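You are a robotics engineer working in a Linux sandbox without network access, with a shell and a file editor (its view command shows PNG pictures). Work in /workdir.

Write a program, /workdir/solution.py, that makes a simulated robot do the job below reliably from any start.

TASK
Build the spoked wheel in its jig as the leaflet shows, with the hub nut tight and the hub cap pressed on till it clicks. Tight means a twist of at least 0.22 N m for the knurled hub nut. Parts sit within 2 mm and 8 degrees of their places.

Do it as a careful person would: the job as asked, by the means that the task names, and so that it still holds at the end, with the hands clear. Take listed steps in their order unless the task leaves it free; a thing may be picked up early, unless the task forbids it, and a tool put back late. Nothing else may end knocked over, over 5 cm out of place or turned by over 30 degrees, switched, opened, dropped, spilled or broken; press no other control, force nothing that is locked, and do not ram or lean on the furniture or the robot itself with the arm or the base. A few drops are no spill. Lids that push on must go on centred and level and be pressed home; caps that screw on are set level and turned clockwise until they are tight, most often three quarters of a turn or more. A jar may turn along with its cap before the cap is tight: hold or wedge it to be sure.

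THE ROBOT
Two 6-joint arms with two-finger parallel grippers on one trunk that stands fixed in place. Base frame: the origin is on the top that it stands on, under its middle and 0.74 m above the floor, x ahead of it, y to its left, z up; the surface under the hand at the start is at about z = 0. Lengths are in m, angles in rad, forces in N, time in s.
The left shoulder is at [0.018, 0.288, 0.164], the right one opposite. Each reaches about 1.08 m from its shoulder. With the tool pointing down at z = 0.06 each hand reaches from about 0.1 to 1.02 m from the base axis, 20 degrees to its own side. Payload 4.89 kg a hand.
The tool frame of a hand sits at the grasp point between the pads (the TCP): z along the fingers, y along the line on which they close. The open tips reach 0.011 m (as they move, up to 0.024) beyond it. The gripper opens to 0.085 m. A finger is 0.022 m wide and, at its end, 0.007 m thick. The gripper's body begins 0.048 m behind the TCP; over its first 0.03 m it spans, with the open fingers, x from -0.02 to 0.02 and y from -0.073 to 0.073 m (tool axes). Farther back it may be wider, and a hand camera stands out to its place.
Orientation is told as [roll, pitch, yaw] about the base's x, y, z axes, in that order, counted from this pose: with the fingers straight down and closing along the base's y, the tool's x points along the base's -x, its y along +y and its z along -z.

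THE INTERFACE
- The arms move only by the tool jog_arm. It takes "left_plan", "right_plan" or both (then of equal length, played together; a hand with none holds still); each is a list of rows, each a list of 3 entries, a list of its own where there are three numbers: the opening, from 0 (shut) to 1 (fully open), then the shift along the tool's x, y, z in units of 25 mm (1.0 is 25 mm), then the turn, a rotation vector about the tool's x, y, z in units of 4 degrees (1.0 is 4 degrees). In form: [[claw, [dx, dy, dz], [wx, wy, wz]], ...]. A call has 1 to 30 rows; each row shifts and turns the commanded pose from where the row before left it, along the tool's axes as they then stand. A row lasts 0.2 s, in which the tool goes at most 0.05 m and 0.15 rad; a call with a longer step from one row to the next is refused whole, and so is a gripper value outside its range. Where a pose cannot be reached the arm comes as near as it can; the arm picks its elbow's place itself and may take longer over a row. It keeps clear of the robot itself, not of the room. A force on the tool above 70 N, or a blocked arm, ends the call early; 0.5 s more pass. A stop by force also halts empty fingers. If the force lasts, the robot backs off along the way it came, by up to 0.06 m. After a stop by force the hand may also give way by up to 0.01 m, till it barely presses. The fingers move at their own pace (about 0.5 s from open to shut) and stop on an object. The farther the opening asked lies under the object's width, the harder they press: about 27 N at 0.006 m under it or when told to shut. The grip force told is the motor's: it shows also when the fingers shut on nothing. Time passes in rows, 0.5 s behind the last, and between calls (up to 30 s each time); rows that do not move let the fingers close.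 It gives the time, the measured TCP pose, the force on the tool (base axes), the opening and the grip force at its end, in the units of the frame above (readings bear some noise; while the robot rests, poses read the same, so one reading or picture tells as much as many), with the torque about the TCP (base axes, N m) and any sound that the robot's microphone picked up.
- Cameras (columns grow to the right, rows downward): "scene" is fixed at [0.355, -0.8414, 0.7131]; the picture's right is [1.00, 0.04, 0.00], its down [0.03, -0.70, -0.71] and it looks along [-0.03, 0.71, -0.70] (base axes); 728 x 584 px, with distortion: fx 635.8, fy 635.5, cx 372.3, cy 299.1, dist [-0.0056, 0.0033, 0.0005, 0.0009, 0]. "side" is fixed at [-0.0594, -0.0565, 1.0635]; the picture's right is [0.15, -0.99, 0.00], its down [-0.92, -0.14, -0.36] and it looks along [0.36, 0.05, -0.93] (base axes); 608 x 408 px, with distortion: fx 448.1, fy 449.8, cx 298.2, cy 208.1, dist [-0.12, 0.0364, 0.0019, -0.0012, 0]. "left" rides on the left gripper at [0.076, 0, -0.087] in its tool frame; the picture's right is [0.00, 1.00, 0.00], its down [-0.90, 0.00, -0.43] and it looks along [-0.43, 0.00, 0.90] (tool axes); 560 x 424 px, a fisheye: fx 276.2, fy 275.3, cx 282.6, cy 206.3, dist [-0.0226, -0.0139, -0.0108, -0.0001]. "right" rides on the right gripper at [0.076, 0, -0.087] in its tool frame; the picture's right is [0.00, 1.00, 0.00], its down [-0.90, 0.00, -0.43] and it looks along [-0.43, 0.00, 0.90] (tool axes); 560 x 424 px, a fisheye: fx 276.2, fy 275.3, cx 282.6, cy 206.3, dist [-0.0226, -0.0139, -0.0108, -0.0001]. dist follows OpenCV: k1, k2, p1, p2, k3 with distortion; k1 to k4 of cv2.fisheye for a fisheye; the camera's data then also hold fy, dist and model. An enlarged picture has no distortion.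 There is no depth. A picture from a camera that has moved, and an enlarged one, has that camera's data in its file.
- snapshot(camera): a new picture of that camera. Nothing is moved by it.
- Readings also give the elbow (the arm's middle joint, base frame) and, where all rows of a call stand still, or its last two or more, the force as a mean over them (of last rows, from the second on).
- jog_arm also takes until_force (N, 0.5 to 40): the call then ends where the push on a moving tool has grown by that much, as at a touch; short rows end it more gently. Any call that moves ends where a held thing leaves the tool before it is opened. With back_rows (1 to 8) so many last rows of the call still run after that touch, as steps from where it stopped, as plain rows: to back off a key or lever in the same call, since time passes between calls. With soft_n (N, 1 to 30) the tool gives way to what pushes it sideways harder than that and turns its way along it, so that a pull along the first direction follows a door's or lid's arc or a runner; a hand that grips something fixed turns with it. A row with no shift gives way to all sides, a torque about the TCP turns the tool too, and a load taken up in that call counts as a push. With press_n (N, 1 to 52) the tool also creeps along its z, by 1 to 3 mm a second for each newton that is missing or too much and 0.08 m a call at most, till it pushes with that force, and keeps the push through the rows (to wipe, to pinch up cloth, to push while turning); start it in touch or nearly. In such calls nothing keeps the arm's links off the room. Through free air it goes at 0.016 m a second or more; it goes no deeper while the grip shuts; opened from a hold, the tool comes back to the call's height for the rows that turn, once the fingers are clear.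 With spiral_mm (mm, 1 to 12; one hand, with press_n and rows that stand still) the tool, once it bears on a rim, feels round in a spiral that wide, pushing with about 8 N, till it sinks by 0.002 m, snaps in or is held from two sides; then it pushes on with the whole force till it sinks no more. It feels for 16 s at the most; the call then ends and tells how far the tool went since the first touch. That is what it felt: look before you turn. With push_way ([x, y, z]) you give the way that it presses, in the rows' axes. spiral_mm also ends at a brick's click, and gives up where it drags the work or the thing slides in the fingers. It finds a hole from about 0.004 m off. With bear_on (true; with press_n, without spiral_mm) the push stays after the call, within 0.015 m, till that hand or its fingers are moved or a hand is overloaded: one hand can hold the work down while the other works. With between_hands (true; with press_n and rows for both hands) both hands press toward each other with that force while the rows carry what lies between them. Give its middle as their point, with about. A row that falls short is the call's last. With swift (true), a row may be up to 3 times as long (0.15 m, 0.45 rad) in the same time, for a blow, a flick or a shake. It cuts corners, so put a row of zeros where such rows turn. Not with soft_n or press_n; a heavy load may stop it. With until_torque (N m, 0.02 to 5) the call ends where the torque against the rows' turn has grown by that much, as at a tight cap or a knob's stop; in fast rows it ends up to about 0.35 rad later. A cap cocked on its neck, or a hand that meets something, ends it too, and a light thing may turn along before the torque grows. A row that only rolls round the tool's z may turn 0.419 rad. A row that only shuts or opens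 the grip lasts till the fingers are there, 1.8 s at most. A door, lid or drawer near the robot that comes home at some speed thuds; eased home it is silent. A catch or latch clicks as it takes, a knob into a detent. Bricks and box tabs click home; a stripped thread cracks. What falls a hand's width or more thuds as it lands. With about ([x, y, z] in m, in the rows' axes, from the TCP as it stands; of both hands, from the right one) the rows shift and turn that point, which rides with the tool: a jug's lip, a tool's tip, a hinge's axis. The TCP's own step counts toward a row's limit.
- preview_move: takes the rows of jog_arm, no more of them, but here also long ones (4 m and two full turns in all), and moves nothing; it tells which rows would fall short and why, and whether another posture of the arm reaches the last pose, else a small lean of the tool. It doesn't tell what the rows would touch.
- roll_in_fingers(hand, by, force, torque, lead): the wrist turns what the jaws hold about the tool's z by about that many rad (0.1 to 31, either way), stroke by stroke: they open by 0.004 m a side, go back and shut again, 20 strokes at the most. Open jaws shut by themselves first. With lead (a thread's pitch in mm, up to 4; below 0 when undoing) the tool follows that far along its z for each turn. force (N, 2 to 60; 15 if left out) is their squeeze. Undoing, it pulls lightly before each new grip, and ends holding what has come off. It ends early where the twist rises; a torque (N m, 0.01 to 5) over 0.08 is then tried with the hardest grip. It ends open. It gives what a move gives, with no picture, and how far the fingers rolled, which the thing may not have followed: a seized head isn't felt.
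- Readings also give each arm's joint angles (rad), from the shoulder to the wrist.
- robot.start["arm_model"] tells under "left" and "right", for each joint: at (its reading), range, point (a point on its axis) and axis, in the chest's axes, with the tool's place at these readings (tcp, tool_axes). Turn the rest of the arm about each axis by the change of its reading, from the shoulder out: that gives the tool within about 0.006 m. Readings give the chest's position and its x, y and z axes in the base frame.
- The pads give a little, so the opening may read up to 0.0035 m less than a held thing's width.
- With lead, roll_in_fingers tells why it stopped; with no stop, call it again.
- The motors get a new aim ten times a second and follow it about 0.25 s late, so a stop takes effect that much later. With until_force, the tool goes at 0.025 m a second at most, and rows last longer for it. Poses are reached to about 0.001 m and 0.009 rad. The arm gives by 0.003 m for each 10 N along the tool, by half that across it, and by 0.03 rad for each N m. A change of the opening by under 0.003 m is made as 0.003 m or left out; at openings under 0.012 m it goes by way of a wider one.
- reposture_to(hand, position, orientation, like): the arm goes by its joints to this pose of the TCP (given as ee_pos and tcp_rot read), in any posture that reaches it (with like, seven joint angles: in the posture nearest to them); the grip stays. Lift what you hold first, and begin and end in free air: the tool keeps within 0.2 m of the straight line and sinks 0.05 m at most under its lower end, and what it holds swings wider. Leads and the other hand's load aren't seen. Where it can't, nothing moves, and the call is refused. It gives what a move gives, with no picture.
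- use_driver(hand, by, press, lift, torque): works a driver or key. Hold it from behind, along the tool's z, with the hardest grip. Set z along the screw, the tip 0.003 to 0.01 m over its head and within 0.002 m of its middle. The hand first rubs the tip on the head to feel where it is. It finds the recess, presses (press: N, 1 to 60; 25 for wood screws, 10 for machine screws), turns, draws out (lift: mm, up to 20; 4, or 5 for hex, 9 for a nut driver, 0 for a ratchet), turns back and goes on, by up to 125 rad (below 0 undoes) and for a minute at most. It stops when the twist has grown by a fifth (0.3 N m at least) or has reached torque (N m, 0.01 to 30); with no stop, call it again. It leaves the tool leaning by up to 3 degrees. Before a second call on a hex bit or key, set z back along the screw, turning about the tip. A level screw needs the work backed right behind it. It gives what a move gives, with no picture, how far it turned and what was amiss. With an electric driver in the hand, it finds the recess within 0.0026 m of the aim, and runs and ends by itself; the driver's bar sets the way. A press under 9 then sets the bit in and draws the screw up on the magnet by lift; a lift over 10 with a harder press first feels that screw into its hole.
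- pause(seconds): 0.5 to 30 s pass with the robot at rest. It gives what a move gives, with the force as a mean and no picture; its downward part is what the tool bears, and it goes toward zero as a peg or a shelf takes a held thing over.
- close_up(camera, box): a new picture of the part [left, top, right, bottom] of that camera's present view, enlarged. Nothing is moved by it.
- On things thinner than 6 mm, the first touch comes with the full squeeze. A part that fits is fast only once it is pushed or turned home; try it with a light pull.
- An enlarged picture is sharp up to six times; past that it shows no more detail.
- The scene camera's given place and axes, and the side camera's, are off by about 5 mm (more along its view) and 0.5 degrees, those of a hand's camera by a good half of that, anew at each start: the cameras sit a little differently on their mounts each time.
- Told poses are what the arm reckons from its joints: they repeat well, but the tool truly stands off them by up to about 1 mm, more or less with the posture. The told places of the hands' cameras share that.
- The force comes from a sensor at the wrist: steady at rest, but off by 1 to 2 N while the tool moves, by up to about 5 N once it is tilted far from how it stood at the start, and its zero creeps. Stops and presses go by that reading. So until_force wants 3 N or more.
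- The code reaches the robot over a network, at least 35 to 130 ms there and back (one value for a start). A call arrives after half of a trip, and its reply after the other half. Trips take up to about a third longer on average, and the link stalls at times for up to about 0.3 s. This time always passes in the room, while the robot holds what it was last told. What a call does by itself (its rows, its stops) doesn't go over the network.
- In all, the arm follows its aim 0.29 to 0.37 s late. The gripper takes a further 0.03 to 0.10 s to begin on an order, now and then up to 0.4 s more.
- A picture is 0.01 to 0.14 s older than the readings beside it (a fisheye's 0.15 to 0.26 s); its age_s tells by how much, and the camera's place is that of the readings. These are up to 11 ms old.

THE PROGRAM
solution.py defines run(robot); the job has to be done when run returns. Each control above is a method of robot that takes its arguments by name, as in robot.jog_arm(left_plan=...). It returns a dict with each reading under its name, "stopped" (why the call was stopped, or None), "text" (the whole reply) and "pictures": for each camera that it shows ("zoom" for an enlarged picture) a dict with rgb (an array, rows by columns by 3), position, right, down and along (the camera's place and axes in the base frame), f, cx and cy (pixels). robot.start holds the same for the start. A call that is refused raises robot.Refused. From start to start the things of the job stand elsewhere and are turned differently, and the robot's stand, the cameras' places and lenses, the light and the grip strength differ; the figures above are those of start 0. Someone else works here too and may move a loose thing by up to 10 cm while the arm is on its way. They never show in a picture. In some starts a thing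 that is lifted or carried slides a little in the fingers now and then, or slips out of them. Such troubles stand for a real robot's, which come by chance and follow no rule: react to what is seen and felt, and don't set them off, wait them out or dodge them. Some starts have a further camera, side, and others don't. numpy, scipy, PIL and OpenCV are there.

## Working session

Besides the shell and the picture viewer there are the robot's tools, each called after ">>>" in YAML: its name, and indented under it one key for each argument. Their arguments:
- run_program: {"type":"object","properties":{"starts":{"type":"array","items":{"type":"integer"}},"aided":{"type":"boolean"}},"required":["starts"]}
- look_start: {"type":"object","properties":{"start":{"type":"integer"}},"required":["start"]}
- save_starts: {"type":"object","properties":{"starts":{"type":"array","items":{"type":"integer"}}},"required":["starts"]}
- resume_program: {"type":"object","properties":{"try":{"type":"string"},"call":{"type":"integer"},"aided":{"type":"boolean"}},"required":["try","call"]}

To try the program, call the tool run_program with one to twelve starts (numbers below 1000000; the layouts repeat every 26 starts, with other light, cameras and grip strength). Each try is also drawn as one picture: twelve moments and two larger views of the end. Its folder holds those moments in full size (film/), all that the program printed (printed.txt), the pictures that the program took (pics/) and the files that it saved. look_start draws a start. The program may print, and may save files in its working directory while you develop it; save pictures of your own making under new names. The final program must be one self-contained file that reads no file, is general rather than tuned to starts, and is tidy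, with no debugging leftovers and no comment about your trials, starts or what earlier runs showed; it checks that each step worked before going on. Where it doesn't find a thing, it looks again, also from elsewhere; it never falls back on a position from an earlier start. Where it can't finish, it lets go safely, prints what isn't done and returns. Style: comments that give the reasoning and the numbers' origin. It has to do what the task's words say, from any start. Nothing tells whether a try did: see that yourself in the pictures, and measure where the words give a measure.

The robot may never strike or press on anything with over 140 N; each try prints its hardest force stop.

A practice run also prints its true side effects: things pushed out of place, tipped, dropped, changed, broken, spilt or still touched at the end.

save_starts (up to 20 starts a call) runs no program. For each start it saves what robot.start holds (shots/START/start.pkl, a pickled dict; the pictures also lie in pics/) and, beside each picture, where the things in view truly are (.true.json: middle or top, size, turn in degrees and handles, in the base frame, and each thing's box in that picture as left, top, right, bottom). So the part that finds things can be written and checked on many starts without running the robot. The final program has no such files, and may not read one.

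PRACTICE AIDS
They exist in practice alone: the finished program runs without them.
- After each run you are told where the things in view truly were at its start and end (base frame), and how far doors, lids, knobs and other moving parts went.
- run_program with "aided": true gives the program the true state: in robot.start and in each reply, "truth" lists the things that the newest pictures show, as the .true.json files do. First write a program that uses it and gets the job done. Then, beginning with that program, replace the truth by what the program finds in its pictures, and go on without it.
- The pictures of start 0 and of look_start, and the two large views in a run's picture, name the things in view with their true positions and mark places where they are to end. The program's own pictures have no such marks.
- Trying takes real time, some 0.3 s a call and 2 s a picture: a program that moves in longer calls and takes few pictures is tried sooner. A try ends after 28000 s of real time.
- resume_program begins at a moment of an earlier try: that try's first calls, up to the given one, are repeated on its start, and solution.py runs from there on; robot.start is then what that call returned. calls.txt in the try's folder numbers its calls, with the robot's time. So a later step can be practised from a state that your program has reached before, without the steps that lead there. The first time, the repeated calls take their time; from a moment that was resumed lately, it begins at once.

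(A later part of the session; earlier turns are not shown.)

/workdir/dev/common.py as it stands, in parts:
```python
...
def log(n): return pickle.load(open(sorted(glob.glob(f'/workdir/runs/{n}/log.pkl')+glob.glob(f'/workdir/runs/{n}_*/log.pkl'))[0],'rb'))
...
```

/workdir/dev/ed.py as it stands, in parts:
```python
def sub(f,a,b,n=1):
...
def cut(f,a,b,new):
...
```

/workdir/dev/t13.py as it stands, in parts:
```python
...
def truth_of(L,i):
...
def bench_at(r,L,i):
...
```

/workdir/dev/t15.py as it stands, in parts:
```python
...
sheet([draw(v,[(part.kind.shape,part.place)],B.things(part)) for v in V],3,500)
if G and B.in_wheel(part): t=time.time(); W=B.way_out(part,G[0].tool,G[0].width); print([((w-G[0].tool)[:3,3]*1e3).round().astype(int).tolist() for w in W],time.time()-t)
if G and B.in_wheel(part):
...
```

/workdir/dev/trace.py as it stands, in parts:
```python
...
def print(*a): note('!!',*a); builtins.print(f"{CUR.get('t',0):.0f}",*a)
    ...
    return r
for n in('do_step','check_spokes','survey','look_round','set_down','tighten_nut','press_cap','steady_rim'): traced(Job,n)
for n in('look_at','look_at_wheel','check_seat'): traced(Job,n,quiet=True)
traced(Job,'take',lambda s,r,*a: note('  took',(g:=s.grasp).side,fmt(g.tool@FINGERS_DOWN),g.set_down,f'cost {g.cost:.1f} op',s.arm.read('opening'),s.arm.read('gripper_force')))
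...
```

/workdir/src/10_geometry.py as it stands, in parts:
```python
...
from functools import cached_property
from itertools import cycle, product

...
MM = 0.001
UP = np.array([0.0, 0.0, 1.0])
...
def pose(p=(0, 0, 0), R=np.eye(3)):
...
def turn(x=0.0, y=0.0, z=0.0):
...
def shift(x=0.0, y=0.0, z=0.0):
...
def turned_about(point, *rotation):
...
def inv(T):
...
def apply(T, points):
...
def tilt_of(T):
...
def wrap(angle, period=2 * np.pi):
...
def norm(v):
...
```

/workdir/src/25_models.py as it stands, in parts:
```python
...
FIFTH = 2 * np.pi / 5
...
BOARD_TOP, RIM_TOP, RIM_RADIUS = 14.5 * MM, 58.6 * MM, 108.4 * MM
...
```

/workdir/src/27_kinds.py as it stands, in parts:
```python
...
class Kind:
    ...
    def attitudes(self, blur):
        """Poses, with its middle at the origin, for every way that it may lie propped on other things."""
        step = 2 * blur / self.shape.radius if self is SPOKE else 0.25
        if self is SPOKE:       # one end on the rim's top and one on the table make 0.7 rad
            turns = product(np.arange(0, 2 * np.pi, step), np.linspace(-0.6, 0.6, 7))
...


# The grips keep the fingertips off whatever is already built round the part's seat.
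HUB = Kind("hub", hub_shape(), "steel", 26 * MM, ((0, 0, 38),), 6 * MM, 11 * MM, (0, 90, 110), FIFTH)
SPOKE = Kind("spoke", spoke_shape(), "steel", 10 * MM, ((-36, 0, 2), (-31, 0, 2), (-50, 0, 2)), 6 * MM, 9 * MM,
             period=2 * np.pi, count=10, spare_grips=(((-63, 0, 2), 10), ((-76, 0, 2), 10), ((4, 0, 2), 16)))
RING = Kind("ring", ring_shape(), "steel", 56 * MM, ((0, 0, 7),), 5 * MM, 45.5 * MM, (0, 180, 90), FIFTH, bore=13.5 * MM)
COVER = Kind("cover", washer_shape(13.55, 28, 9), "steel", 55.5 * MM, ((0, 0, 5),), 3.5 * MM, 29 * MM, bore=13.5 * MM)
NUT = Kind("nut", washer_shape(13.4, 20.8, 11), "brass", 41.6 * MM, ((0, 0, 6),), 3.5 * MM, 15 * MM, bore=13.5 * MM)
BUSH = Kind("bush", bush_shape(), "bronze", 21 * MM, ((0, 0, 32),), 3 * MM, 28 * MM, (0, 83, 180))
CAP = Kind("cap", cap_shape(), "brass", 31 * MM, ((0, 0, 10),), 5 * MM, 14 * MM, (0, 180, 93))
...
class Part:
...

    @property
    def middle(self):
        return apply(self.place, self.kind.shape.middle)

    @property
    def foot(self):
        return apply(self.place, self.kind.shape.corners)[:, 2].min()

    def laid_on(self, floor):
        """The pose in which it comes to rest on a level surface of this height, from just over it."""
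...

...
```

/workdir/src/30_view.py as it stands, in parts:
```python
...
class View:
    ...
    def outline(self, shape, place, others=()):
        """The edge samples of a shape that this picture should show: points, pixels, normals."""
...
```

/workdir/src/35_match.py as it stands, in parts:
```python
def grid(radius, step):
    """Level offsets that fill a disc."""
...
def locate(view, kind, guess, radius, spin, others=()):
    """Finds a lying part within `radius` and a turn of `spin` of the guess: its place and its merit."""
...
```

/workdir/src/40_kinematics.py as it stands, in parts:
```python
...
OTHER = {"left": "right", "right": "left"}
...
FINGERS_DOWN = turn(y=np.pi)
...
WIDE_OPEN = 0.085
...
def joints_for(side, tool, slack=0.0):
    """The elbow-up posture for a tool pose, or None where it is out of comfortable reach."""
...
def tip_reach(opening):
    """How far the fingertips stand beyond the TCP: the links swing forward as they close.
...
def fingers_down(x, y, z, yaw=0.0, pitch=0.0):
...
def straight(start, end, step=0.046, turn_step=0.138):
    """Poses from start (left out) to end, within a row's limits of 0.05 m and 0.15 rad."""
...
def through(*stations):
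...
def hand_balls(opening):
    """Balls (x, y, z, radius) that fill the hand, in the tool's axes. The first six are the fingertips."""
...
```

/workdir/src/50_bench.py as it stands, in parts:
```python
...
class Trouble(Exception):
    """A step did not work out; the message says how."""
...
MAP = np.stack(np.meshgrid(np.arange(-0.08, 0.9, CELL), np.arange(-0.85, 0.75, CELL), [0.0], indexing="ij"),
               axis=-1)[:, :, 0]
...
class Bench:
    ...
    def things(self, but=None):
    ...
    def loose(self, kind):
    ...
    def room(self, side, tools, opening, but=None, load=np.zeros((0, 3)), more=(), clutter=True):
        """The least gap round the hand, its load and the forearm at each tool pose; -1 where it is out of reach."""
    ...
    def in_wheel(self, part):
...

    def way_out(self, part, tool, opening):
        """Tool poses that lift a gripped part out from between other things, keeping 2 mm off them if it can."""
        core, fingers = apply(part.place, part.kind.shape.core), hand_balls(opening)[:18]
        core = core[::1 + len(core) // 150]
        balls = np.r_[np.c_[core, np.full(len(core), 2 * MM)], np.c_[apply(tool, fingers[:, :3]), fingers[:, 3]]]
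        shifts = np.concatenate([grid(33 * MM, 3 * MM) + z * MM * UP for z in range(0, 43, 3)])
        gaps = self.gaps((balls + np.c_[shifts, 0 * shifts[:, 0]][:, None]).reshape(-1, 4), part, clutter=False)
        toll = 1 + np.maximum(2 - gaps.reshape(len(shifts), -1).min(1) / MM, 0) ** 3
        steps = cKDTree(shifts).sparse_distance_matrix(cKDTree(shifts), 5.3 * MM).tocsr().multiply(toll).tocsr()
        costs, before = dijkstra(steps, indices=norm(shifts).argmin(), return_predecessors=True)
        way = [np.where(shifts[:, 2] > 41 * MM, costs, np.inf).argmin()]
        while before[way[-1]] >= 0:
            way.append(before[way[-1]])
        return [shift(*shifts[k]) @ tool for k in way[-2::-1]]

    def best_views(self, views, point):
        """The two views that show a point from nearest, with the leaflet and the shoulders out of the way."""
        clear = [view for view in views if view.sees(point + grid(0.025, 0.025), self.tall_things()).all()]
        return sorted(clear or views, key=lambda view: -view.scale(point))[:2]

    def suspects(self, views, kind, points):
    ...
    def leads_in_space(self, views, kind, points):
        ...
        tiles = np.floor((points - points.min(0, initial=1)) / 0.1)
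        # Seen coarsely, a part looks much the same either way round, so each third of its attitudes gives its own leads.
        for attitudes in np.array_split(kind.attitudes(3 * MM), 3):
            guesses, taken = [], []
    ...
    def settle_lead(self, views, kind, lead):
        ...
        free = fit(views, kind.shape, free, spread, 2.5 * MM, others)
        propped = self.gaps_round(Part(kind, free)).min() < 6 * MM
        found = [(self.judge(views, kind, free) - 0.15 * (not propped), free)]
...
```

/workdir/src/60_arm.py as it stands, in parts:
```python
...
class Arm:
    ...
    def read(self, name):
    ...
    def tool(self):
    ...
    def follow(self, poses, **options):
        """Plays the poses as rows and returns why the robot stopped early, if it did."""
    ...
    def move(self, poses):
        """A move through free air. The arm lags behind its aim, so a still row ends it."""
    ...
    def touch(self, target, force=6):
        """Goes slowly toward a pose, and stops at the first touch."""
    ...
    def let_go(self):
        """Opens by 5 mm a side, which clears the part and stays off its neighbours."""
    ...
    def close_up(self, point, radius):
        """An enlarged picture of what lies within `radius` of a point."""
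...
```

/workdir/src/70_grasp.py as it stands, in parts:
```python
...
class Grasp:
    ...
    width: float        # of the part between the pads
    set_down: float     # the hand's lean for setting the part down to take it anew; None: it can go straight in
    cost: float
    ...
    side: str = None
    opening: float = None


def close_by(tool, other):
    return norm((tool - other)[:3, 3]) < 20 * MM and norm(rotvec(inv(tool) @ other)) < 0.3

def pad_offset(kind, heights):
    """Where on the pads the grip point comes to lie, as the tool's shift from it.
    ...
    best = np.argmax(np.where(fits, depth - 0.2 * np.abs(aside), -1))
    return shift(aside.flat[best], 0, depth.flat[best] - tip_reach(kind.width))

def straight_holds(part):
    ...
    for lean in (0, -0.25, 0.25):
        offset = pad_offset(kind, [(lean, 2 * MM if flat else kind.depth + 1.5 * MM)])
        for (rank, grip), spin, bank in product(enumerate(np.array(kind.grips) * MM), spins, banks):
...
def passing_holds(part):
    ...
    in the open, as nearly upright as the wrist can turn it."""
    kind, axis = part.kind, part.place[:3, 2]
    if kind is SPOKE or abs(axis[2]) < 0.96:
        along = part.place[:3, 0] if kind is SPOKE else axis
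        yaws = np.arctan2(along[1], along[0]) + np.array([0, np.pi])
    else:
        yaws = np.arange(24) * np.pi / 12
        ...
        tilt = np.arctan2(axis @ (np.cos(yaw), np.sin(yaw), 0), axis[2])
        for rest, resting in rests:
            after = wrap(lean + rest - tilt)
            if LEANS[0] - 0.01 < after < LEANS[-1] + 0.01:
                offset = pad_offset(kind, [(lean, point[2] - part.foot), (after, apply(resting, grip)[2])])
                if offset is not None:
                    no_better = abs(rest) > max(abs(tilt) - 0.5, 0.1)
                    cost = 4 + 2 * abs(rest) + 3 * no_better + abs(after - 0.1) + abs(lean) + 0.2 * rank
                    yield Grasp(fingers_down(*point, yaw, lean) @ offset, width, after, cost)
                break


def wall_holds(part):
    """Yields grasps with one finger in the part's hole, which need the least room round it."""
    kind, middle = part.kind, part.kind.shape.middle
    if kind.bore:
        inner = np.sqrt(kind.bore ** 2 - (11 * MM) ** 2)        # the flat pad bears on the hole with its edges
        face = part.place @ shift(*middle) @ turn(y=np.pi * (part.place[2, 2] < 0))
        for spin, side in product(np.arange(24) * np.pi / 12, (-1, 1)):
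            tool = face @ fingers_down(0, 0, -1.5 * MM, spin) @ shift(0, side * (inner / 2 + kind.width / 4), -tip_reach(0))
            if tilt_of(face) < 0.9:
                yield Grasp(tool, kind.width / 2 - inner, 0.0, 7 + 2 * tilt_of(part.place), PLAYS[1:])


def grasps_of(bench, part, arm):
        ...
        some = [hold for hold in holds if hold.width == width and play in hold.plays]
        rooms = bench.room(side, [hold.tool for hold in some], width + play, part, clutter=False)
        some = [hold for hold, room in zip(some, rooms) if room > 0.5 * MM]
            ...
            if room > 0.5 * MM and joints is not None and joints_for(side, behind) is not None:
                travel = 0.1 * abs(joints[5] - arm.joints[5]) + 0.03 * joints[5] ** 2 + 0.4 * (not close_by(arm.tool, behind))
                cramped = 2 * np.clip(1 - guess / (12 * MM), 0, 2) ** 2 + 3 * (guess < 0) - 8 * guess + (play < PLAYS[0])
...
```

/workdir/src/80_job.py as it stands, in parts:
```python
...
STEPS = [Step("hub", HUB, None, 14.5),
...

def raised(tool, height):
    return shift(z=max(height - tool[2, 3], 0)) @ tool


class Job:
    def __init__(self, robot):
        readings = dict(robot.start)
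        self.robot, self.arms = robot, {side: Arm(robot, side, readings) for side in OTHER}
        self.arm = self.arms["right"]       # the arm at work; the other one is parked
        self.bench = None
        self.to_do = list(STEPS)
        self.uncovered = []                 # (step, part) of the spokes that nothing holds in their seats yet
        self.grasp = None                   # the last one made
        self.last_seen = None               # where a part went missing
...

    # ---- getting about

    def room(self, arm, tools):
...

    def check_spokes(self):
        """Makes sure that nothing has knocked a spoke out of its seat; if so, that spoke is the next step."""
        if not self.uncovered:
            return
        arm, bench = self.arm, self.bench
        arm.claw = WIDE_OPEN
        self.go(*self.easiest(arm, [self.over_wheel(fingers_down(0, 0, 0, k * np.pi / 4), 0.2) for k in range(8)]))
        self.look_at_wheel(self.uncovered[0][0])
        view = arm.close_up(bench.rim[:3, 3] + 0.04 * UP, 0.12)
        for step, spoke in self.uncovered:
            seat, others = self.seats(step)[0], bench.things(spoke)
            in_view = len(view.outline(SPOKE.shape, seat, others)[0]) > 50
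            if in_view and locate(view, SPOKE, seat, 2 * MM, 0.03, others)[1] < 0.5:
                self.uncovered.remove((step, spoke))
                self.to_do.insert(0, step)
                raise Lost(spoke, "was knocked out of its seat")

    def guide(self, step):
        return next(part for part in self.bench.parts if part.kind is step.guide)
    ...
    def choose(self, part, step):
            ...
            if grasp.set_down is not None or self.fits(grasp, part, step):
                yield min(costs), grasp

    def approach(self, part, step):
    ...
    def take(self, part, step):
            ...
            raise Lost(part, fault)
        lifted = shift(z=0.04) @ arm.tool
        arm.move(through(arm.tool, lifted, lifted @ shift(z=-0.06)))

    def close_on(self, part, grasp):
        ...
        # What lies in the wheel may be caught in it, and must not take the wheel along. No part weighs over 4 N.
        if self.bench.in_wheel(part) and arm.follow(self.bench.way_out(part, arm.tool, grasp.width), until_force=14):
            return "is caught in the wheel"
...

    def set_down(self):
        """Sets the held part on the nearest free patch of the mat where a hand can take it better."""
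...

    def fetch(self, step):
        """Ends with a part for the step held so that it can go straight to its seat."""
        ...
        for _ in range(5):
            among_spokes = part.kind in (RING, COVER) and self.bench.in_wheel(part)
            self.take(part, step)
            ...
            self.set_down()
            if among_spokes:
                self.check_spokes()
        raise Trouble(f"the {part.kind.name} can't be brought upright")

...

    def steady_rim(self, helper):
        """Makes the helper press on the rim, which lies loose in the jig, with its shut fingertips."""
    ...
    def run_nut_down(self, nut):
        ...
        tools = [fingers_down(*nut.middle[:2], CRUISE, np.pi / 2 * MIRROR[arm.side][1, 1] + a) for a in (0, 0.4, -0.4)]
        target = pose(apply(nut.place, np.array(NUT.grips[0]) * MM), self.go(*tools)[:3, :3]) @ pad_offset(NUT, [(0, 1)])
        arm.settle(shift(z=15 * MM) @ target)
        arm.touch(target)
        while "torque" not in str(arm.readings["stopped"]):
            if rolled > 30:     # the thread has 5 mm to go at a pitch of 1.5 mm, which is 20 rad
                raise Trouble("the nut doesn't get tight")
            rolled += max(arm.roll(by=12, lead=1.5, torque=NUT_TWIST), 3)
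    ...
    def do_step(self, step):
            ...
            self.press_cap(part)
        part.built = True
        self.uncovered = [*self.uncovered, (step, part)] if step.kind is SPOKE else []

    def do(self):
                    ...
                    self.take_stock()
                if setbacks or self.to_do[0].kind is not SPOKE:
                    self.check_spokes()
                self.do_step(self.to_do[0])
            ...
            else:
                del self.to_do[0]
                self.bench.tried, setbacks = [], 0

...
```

```bash
cd /workdir && grep -A2 "too hard" runs/02*/trace.txt | sed 's/{.*}//' | cut -c1-250; cat > /tmp/q.py <<'E'
import sys; a=sys.argv[1:]; sys.argv=['x']; __name__='x'
exec(open('dev/t13.py').read())
r='026_start18'; L=log(r); i=17; e=L[i]; B=bench_at(r,L,i); part=Part(HUB,e['found'][0][1]); B.parts.append(part); print(part.middle,tilt_of(part.place),[t for t in truth_of(L,i) if t['name']=='wheel hub'])
HUB.spare_grips=(((0,0,56),22),((0,0,6),56))
for h in passing_holds(part):
    print(round(h.width*1e3),round(h.cost,1),round(h.set_down,2),[ (B.room(s,[h.tool,h.tool@shift(z=-.03),h.tool@shift(z=-.1)],h.width+.007,part,clutter=False)*1e3).min().round(1).item() for s in OTHER],end=' | ')
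E
python3 /tmp/q.py
```

```text
runs/026_start20/trace.txt:2189.1     * roll_in_fingers 794  | it turns too hard, or the strokes slip, at about 0.30 N m | None 3.438 [305.6 -33.8  92.4] [0.1, -0.3, -0.6] [0.04, -0.01, -0.01] 0.0335
runs/026_start20/trace.txt:2216.9     * roll_in_fingers 795  | it turns too hard, or the strokes slip, at about 0.29 N m | None 2.723 [305.8 -34.2  92.1] [0.6, 0.1, -0.1] [-0.02, 0.08, 0.0] 0.0348
runs/026_start20/trace.txt-2236.8 !! nut: the nut doesn't get tight
runs/026_start20/trace.txt-2238.2 !! Not done: nut, bush, cap
[0.289 0.158 0.021] 1.9198621771936557 [{'name': 'wheel hub', 'centre': [0.289, 0.158, 0.021], 'size': [0.056, 0.056, 0.062], 'yaw': 48.0, 'tilt': 110, 'foot_top_z': [-0.019, 0.061]}]
26 12.5 -0.8 [-4.5, -1000.0] | 26 12.2 -0.65 [-4.5, -1000.0] | 26 11.5 -0.8 [-5.2, -1000.0] | 26 11.1 -0.6 [-6.0, -1000.0] | 26 10.6 -0.35 [-5.0, -5.0] | 26 10.6 -0.1 [-6.3, -6.3] | 26 10.6 0.1 [-7.5, -7.5] | 26 11.0 0.3 [-9.0, -9.0] | 26 11.3 0.45 [-7.8, -7.8] | 26 11.6 0.6 [-16.7, -1000.0] | 26 11.9 0.75 [-31.2, -1000.0] | 26 11.5 -0.45 [-28.0, -28.0] | 26 11.2 -0.3 [-21.4, -21.4] | 26 10.8 -0.1 [-7.5, -7.5] | 26 10.4 0.1 [-6.3, -6.3] | 26 10.4 0.35 [-5.0, -5.0] | 26 10.9 0.6 [-6.0, -6.0] | 26 11.3 0.8 [-5.2, -5.2] | 26 11.7 1.0 [-4.5, -4.5] | 26 12.3 0.8 [-4.5, -4.5] | 26 12.6 0.95 [-13.0, -1000.0] | 26 12.9 1.1 [-43.0, -1000.0] | 22 12.7 -0.8 [-8.2, -1000.0] | 22 12.4 -0.65 [-6.3, -1000.0] | 22 11.7 -0.8 [-5.0, -1000.0] | 22 11.3 -0.6 [-5.2, -1000.0] | 22 10.8 -0.35 [-5.8, -5.8] | 22 10.8 -0.1 [-4.2, -4.2] | 22 10.8 0.1 [-2.7, -2.7] | 22 11.2 0.3 [-3.3, -3.3] | 22 11.5 0.45 [-9.3, -9.3] | 22 11.8 0.6 [-19.7, -1000.0] | 22 12.1 0.75 [-30.4, -1000.0] | 22 11.7 -0.45 [-27.5, -27.5] | 22 11.4 -0.3 [-17.9, -17.9] | 22 11.0 -0.1 [-8.1, -8.1] |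 22 10.6 0.1 [-4.2, -4.2] | 22 10.6 0.35 [-5.8, -5.8] | 22 11.1 0.6 [-5.2, -5.2] | 22 11.5 0.8 [-5.0, -5.0] | 22 11.9 1.0 [-6.3, -6.3] | 22 12.5 0.8 [-8.2, -8.2] | 22 12.8 0.95 [-8.4, -1000.0] | 22 13.1 1.1 [-28.0, -1000.0] | 56 12.9 -0.8 [-8.0, -1000.0] | 56 12.6 -0.65 [-0.4, -1000.0] | 56 11.9 -0.8 [1.3, -1000.0] | 56 11.5 -0.6 [3.1, -1000.0] | 56 11.0 -0.35 [5.2, -1000.0] | 56 11.0 -0.1 [4.5, 4.5] | 56 11.0 0.1 [3.1, 3.1] | 56 11.4 0.3 [1.8, 1.8] | 56 11.7 0.45 [0.8, -1000.0] | 56 12.0 0.6 [-2.0, -1000.0] | 56 12.3 0.75 [-19.8, -1000.0] | 56 11.9 -0.45 [-33.0, -33.0] | 56 11.6 -0.3 [-23.0, -23.0] | 56 11.2 -0.1 [3.1, 3.1] | 56 10.8 0.1 [4.5, 4.5] | 56 10.8 0.35 [5.2, 5.2] | 56 11.3 0.6 [3.1, 3.1] | 56 11.7 0.8 [1.3, 1.3] | 56 12.1 1.0 [-0.4, -0.4] | 56 12.7 0.8 [-8.0, -1000.0] | 56 13.0 0.95 [-38.0, -1000.0] | 56 13.3 1.1 [-63.0, -1000.0] | 
```

```bash
cd /workdir && cat > /tmp/e13.py <<'E'
exec(open('/workdir/dev/ed.py').read())
# ---- kinds
cut('src/27_kinds.py','        if self is SPOKE:       # one end','# The grips keep','''        if self is SPOKE:       # flat or on its edge; one end on the rim's top and one on the table make 0.7 rad
            turns = product((0, np.pi / 2), np.arange(0, 2 * np.pi, step), np.linspace(-0.6, 0.6, 7))
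        else:                   # a washer looks the same either way up
            most = np.pi if self.tilts[1:] else np.pi / 2
            turns = [(0, spin, tilt) for tilt in np.linspace(0, most, 2 + int(most / step))
                     for spin in np.linspace(0, 2 * np.pi, 1 + int(2 * np.pi * np.sin(tilt) / step), endpoint=False)]
        return [turn(z=spin) @ turn(y=tilt) @ turn(x=roll) @ shift(*-self.shape.middle) for roll, spin, tilt in turns]


''')
sub('src/27_kinds.py','(0, 90, 110), FIFTH)','(0, 90, 110), FIFTH,\n           spare_grips=(((0, 0, 56), 22), ((0, 0, 6), 56)))')
sub('src/27_kinds.py','28 * MM, (0, 83, 180))','28 * MM, (0, 83, 180),\n            spare_grips=(((0, 0, 10), 14),))')
sub('src/50_bench.py','so each third of its attitudes gives its own leads.','so each share of its attitudes gives leads.')
sub('src/50_bench.py','np.array_split(kind.attitudes(3 * MM), 3)','np.array_split(kind.attitudes(3 * MM), 6 if kind is SPOKE else 3)')
sub('src/50_bench.py','''        propped = self''','''        if free[2, 2] < 0 and not kind.tilts[1:]:       # it is the same either way up
            free = free @ turned_about(kind.shape.middle, np.pi)
        propped = self''')
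cut('src/50_bench.py','    def way_out(','    def best_views','''    def way_out(self, part, tool, opening):
        """Tool poses that lift a gripped part out from between other things, keeping 2 mm off them if they can.
        None if the part or a finger would catch under something."""
        core, fingers = part.kind.shape.core, hand_balls(opening)[:18]
        points = apply(part.place, np.r_[core[::1 + len(core) // 60], part.kind.shape.edges[::2, 0]])
        balls = np.r_[np.c_[points, 0 * points[:, 0]], np.c_[apply(tool, fingers[:, :3]), fingers[:, 3]]]
        shifts = np.concatenate([grid(33 * MM, 3 * MM) + z * MM * UP for z in range(0, 43, 3)])
        gaps = self.gaps((balls + np.c_[shifts, 0 * shifts[:, 0]][:, None]).reshape(-1, 4), part, clutter=False)
        gaps, start = gaps.reshape(len(shifts), -1).min(1), norm(shifts).argmin()
        toll = 10 ** np.clip(2 - gaps / MM, 0, 8)
        steps = cKDTree(shifts).sparse_distance_matrix(cKDTree(shifts), 5.3 * MM).tocsr().multiply(toll).tocsr()
        costs, before = dijkstra(steps, indices=start, return_predecessors=True)
        way = [np.where(shifts[:, 2] > 41 * MM, costs, np.inf).argmin()]
        while before[way[-1]] != start:
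            way.append(before[way[-1]])
        if gaps[way].min() < min(gaps[start] - 0.3 * MM, -0.7 * MM):        # the places are known to about so much
            return None
        return [shift(*shifts[k]) @ tool for k in way[::-1]]

''')
# ---- grasps
sub('src/70_grasp.py',"    set_down: float     # the hand's lean for setting the part down to take it anew; None: it can go straight in","    set_down: tuple     # the hand's lean and bank for setting the part down to take it anew; None: it goes straight in")
cut('src/70_grasp.py','''        for rest, resting in rests:''','def wall_holds','''        for rest, resting in rests:
            after = np.clip(wrap(lean + rest - tilt), LEANS[0], LEANS[-1])
            short = abs(after - wrap(lean + rest - tilt))
            if short < 0.2:     # from so near, every part tips the rest of the way by itself
                offset = pad_offset(kind, width, [(lean, point[2] - part.foot), (after, apply(resting, grip)[2])])
                if offset is not None:
                    no_better = abs(rest) > max(abs(tilt) - 0.5, 0.1)
                    cost = 4 + 2 * abs(rest) + 3 * no_better + 6 * short + abs(after - 0.1) + abs(lean) + 0.2 * rank
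                    yield Grasp(fingers_down(*point, yaw, lean) @ offset, width, (after, 0), cost)
                break


def edge_holds(part):
    """Yields grasps by its faces of a spoke that stands on its edge. Set down banked, it topples."""
    for x, roll, spin, lean in product((-40, -52, -28, -64, -16, -76, -4), (-1, 1), (0, np.pi), (0, -0.3, 0.3)):
        edge_up = part.place @ shift(x * MM, 0, 2 * MM) @ turn(x=roll * np.pi / 2)
        tool = edge_up @ fingers_down(0, 0, 0, spin, lean) @ pad_offset(SPOKE, 4 * MM, [(lean, 3.5 * MM)])
        if tilt_of(tool @ FINGERS_DOWN) < 0.9:
            yield Grasp(tool, 4 * MM, (lean, 0.6), 5 + abs(x + 36) / 40 + tilt_of(tool @ FINGERS_DOWN) + abs(lean))


''')
sub('src/70_grasp.py','def pad_offset(kind, heights):','def pad_offset(kind, width, heights):')
sub('src/70_grasp.py','depth.flat[best] - tip_reach(kind.width))','depth.flat[best] - tip_reach(width))')
sub('src/70_grasp.py','offset = pad_offset(kind, [(lean, 2 * MM','offset = pad_offset(kind, kind.width, [(lean, 2 * MM')
sub('src/80_job.py','''        target = pose(apply(nut.place, np.array(NUT.grips[0]) * MM), self.go(*tools)[:3, :3]) @ pad_offset(NUT, [(0, 1)])
''','''        grip = apply(nut.place, np.array(NUT.grips[0]) * MM)
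        target = pose(grip, self.go(*tools)[:3, :3]) @ pad_offset(NUT, NUT.width, [(0, 1)])
''')
sub('src/70_grasp.py','inner, 0.0, 7 + 2','inner, (0, 0), 7 + 2')
sub('src/70_grasp.py','''    kind, axis = part.kind, part.place[:3, 2]
''','''    kind, axis = part.kind, part.place[:3, 2]
    if kind is SPOKE and abs(part.place[2, 1]) > 0.4:
        yield from edge_holds(part)
        return
''')
cut('src/70_grasp.py','        rooms = bench.room(side, [hold.tool for hold in some], width + play','                travel =','''        for opening in (width + play, width):
            rooms = bench.room(side, [hold.tool for hold in some], opening, part, clutter=False)
            some = [hold for hold, room in zip(some, rooms) if room > 0.5 * MM]
        tools = [hold.tool @ shift(z=-back) for hold in some for back in (5 * MM, 0.015, 0.03, STAND_OFF)]
        # The clutter's true shape isn't known, so it only counts against a grasp; the fingers feel their way.
        rooms, guesses = (bench.room(side, tools, width + play, part, clutter=clutter).reshape(-1, 4).min(1)
                          for clutter in (False, part.foot < BOARD_TOP / 2))
        for hold, room, guess in zip(some, rooms, guesses):
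            tool, behind = hold.tool, hold.tool @ shift(z=-STAND_OFF)
            joints, *on_the_way = (joints_for(side, at) for at in (tool, behind, raised(lifted(tool), CRUISE)))
            if room > 0.5 * MM and all(posture is not None for posture in (joints, *on_the_way)):
''')
sub('src/80_job.py','''def raised(tool, height):
    return shift(z=max(height - tool[2, 3], 0)) @ tool


''','')
sub('src/70_grasp.py','''def close_by(''','''def raised(tool, height):
    return shift(z=max(height - tool[2, 3], 0)) @ tool


def lifted(tool):
    """Where the hand goes from a grasp: up till the part is free, then back the way it came."""
    return shift(z=0.04) @ tool @ shift(z=-0.06)


def close_by(''')
sub('src/80_job.py','''        lifted = shift(z=0.04) @ arm.tool
        arm.move(through(arm.tool, lifted, lifted @ shift(z=-0.06)))
''','''        free = raised(arm.tool, grasp.tool[2, 3] + 0.04 + 0.02 * self.bench.in_wheel(part))
        arm.move(through(arm.tool, free, lifted(grasp.tool)))
''')
sub('src/70_grasp.py','''    opening: float = None
''','''    opening: float = None
    way_out: list = ()
''')
sub('src/80_job.py','''                yield min(costs), grasp
''','''                if self.bench.in_wheel(part):
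                    grasp.way_out = self.bench.way_out(part, grasp.tool, grasp.width)
                if grasp.way_out is not None:
                    yield min(costs), grasp
''')
sub('src/80_job.py','if self.bench.in_wheel(part) and arm.follow(self.bench.way_out(part, arm.tool, grasp.width), until_force=14):','if arm.follow(grasp.way_out, until_force=10):')
cut('src/80_job.py','    def set_down(self):','    def fetch','''    def way_to_mat(self):
        """The way to just over the nearest free patch of the mat where a hand can take the held part better."""
        arm, bench, part = self.arm, self.bench, self.arm.part
        lean, bank = self.grasp.set_down or (0, 0)
        attitude = turn(x=bank) @ fingers_down(0, 0, 0, 0, lean) if self.grasp.set_down else inv(arm.hold)
        turned = [turn(z=k * np.pi / 6) @ attitude for k in range(12)]
        held = [Part(part.kind, tool @ arm.hold) for tool in turned]
        turned = [shift(*-it.middle[:2], 15 * MM - it.foot) @ tool for it, tool in zip(held, turned)]
        spots = MAP[::5, ::5][(bench.bare & (MAP[..., 0] > 0.1) & (np.abs(MAP[..., 1]) < 0.46))[::5, ::5]]
        spots = spots[[joints_for(arm.side, fingers_down(x, y, 0.03), -0.04) is not None for x, y, _ in spots]]
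        cramped = 0.06 - bench.gaps(np.c_[spots, np.full(len(spots), part.kind.shape.radius)], part)
        for spot in spots[np.argsort(norm(spots - part.middle) + norm(spots - bench.rim[:3, 3]) + 25 * cramped)][:100]:
            for tool in self.easiest(arm, [shift(*spot) @ tool for tool in turned], 12 * MM)[:4]:
                down = shift(z=-15 * MM) @ tool
                part.place = Part(part.kind, down @ arm.hold).laid_on(0)
                if (self.room(arm, [down @ shift(z=-STAND_OFF)])[0] > 12 * MM
                        and any(grasp.cost < max(self.grasp.cost - 1, 4) for grasp in grasps_of(bench, part, arm))):
                    yield self.route(arm, tool, [down])

    def set_down(self):
        """Sets the held part on the mat or, failing that, back where it was taken."""
        arm, part = self.arm, self.arm.part
        poses = next(filter(None, islice(self.way_to_mat(), 20)), None)
        if poses:
            arm.move(poses)
            arm.touch(shift(z=-30 * MM) @ poses[-1], force=4)
            part.place = part.laid_on(0)
        else:
            if not close_by(arm.tool, lifted(self.grasp.tool)):
                self.go(lifted(self.grasp.tool))
            arm.move(straight(arm.tool, shift(z=0.04) @ self.grasp.tool))
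            arm.touch(self.grasp.tool, force=4)
            self.bench.tried.append(self.grasp.tool)
        arm.let_go()
        arm.move(straight(arm.tool, arm.tool @ shift(z=-STAND_OFF)))

''')
sub('src/80_job.py','''    def way_to_mat(self):
        """The way to just over the nearest free patch of the mat where a hand can take the held part better."""''','''    def ways_to_mat(self):
        """Yields routes to just over free patches of the mat where a hand can take the held part better."""''')
sub('src/80_job.py','self.way_to_mat()','self.ways_to_mat()')
sub('src/10_geometry.py','cycle, product','cycle, islice, product')
# ---- undo
sub('src/80_job.py',"        self.uncovered = []                 # (step, part) of the spokes that nothing holds in their seats yet\n","        self.done = {}                      # the part that went in at each step\n")
sub('src/80_job.py',"        self.to_do = list(STEPS)\n","")
sub('src/80_job.py','''    # ---- getting about
''','''    @property
    def to_do(self):
        return [step for step in STEPS if step not in self.done]

    # ---- getting about
''')
cut('src/80_job.py','    def check_spokes(self):','    def guide(self','''    def unseated_spokes(self):
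        """Looks at the whole wheel, and returns the steps whose spokes something has knocked out of their seats."""
        arm, bench, unseated = self.arm, self.bench, []
        steps = [step for step in self.done if step.kind is SPOKE]
        if steps:
            arm.claw = WIDE_OPEN
            self.go(*self.easiest(arm, [self.over_wheel(fingers_down(0, 0, 0, k * np.pi / 4), 0.2) for k in range(8)]))
            for step in {step.guide: step for step in steps}.values():
                self.look_at_wheel(step)
            view = arm.close_up(bench.rim[:3, 3] + 0.04 * UP, 0.12)
            for step in steps:
                seat, others = self.seats(step)[0], bench.things(self.done[step])
                in_view = len(view.outline(SPOKE.shape, seat, others)[0]) > 50
                if in_view and locate(view, SPOKE, seat, 2 * MM, 0.03, others)[1] < 0.5:
                    unseated.append(step)
        return unseated

''')
sub('src/80_job.py','''            among_spokes = part.kind in (RING, COVER) and self.bench.in_wheel(part)''','''            among_spokes = part.kind not in (HUB, SPOKE) and self.bench.in_wheel(part)''')
sub('src/80_job.py','''            if among_spokes:
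                self.check_spokes()
''','''            if among_spokes and self.bench.loose(NUT):
                self.check_spokes()
''')
sub('src/80_job.py','''        part.built = True
        self.uncovered = [*self.uncovered, (step, part)] if step.kind is SPOKE else []
''','''        self.done[step], part.built = part, True
''')
sub('src/80_job.py','''    def steady_rim(''','''    def check_spokes(self):
        """If a spoke has left its seat, takes off again what lies over that seat."""
        unseated = self.unseated_spokes()
        for step in unseated:
            self.bench.parts.remove(self.done.pop(step))
        if unseated:
            self.last_seen = None
            raise Trouble(f"{unseated[0].name} was knocked out of its seat")
        for step in reversed(STEPS):
            if step in self.done and step.height > self.to_do[0].height:
                part = self.done.pop(step)
                part.built = False
                self.take(part, step)
                self.set_down()

    def steady_rim(''')
sub('src/80_job.py','''                if setbacks or self.to_do[0].kind is not SPOKE:
''','''                if self.bench.loose(NUT) and (setbacks or self.to_do[0].kind is not SPOKE):
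''')
sub('src/80_job.py','''                del self.to_do[0]
''','')
sub('src/80_job.py','''            if rolled > 30:     # the thread has 5 mm to go at a pitch of 1.5 mm, which is 20 rad
''','''            # The thread has 5 mm to go at a pitch of 1.5 mm, which is 20 rad.
            if rolled > 30 or "nothing" in str(arm.readings["stopped"]):
''')
sub('dev/trace.py',"('do_step','check_spokes','survey',","('do_step','survey',")
sub('dev/trace.py',"for n in('look_at','look_at_wheel','check_seat')","for n in('look_at','look_at_wheel','check_seat','unseated_spokes')")
E
python3 /tmp/e13.py; ./build.sh; sed -i 's/W=B.way_out(part,G\[0\].tool,G\[0\].width);/k,W=next(((k,W) for k,g in enumerate(G) if (W:=B.way_out(part,g.tool,g.width))),(0,[])); G=G[k:]; print("grasp",k,G[0].width);/' dev/t15.py; (python3 dev/t15.py 026_start20 128; python3 dev/t15.py 026_start19 36 ; cp view/s.jpg view/s1.jpg )| sed 's/np.float64//g' > /tmp/o1 &  (python3 dev/t15.py 025_start2 78; python3 dev/t15.py 026_start16 35) | sed 's/np.float64//g'; wait; cat /tmp/o1
```

```text
1999 solution.py
cover [ 0.37  -0.029  0.035] 1.6087301592422985 [(0.67, 2), (0.66, 5), (0.44, 30), (0.43, 12), (0.26, 37)]
13 0.3 [('right', (8.6), (0, 0), 20, 27, (3.6)), ('left', (8.7), (0, 0), 20, 27, (3.6)), ('left', (8.9), (0, 0), 20, 27, (3.6)), ('right', (9.2), (0, 0), 20, 27, (3.5))]
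grasp 0 0.019923762078750736
[[0, -3, 3], [0, -3, 6], [0, -3, 9], [0, -3, 12], [0, -3, 15], [0, -3, 18], [0, -3, 21], [0, -3, 24], [0, -3, 27], [0, -3, 30], [0, -3, 33], [0, -3, 36], [0, -3, 39], [0, -3, 42]] 9.015244722366333
1.2 3.0 | 4.1 6.1 | 3.8 9.1 | 3.7 11.5 | 3.7 11.6 | 3.7 12.0 | 5.2 12.7 | 7.6 13.7 | 10.3 15.0 | 13.1 16.1 | 16.1 17.0 | 18.0 18.2 | 19.3 19.8 | 20.9 21.7 | 22.8 23.8 | spoke [0.362 0.009 0.033] 87.77455270037744 [(0.61, 88), (0.4, 79), (0.36, 81), (0.36, 85), (0.3, 88)]
54 0.2 [('right', (6.2), (0, 0.6), 4, 20, (14.4)), ('right', (6.3), (-0.3, 0.6), 4, 20, (13.3)), ('left', (6.3), (0, 0.6), 4, 20, (14.4)), ('left', (6.3), (-0.3, 0.6), 4, 20, (13.3))]
grasp 0 0.004
[[-3, 0, 3], [-3, 0, 6], [-6, 3, 9], [-6, 3, 12], [-9, 0, 15], [-12, -3, 18], [-12, -3, 21], [-12, -3, 24], [-12, -3, 27], [-12, -3, 30], [-12, -3, 33], [-12, -3, 36], [-12, -3, 39], [-12, -3, 42]] 5.121915340423584
-1.9 17.1 | -1.5 19.9 | -1.6 21.2 | -1.6 23.1 | -1.2 24.6 | 2.0 22.4 | 5.1 18.1 | 5.3 18.2 | 5.3 18.7 | 6.0 19.6 | 6.2 20.1 | 6.2 20.2 | 6.2 20.5 | 6.3 21.2 | 7.3 22.2 | nut [ 0.313 -0.097  0.031] 37.82093169179493 [(0.88, 38), (0.88, 38), (0.88, 38), (0.52, 39), (0.33, 87)]
3 0.1 [('right', (3.6), None, 42, 49, (0.6)), ('left', (3.7), None, 42, 49, (0.6)), ('left', (4.0), None, 42, 49, (0.6))]
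grasp 0 0.041600000000000005
[] 22.177234411239624
3.1 0.9 | spoke [0.257 0.001 0.028] 0.0 [(0.48, 82), (0.44, 79), (0.42, 85), (0.4, 85), (0.34, 84)]
288 0.6 [('right', (0.4), None, 10, 26, (8.5)), ('left', (0.5), None, 10, 26, (8.5)), ('right', (0.7), None, 10, 26, (8.5)), ('right', (1.2), None, 10, 26, (6.7))]
grasp 0 0.01
[[0, 0, 3], [0, 0, 6], [3, 0, 9], [3, 0, 12], [3, 0, 15], [3, 0, 18], [3, 0, 21], [3, 0, 24], [3, 0, 27], [3, 0, 30], [3, 0, 33], [0, 0, 36], [0, 0, 39], [0, 0, 42]] 3.241436004638672
-1.3 8.0 | -1.3 11.0 | 1.6 13.8 | 4.6 17.0 | 4.6 18.5 | 4.6 20.2 | 4.6 22.1 | 4.6 24.2 | 4.6 26.5 | 4.6 28.9 | 4.6 31.4 | 4.6 33.9 | 6.5 33.2 | 8.3 33.6 | 9.0 34.2 | 
```

```bash
cd /workdir; ls; ls src dev; wc -l src/*.py; cat build.sh
```

```text
build.sh
dev
pics
runs
shots
solution.py
src
start0
view
dev:
arm0.py
col.py
common.py
drops.py
ed.py
inhand.pkl
layouts.py
lsshots.py
m2.py
m3.py
m4.py
m_jig.py
m_parts.py
measure.py
mosaic.py
nuttest.py
old
p1.py
p2.py
p3.py
p4.py
p5.py
p6.py
score.py
sheet.py
show.py
sv.py
t1.py
t10.py
t11.py
t12.py
t13.py
t14.py
t15.py
t2.py
t3.py
t4.py
t5.py
t6.py
t7.py
t8.py
t9.py
tr.sh
trace.py
tri.py
x0.py
x1.py

src:
10_geometry.py
20_shape.py
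25_models.py
27_kinds.py
30_view.py
35_match.py
40_kinematics.py
50_bench.py
60_arm.py
70_grasp.py
80_job.py
    75 src/10_geometry.py
   107 src/20_shape.py
   136 src/25_models.py
    77 src/27_kinds.py
   151 src/30_view.py
   131 src/35_match.py
   150 src/40_kinematics.py
   284 src/50_bench.py
   142 src/60_arm.py
   143 src/70_grasp.py
   603 src/80_job.py
  1999 total
#!/bin/bash
cd /workdir; cat src/[1-9]*.py > solution.py; for f in "$@"; do cat dev/$f.py >> solution.py; done; python3 -c "import ast;ast.parse(open('solution.py').read())"; python3 -m pyflakes solution.py 2>/dev/null | head; wc -l solution.py
```

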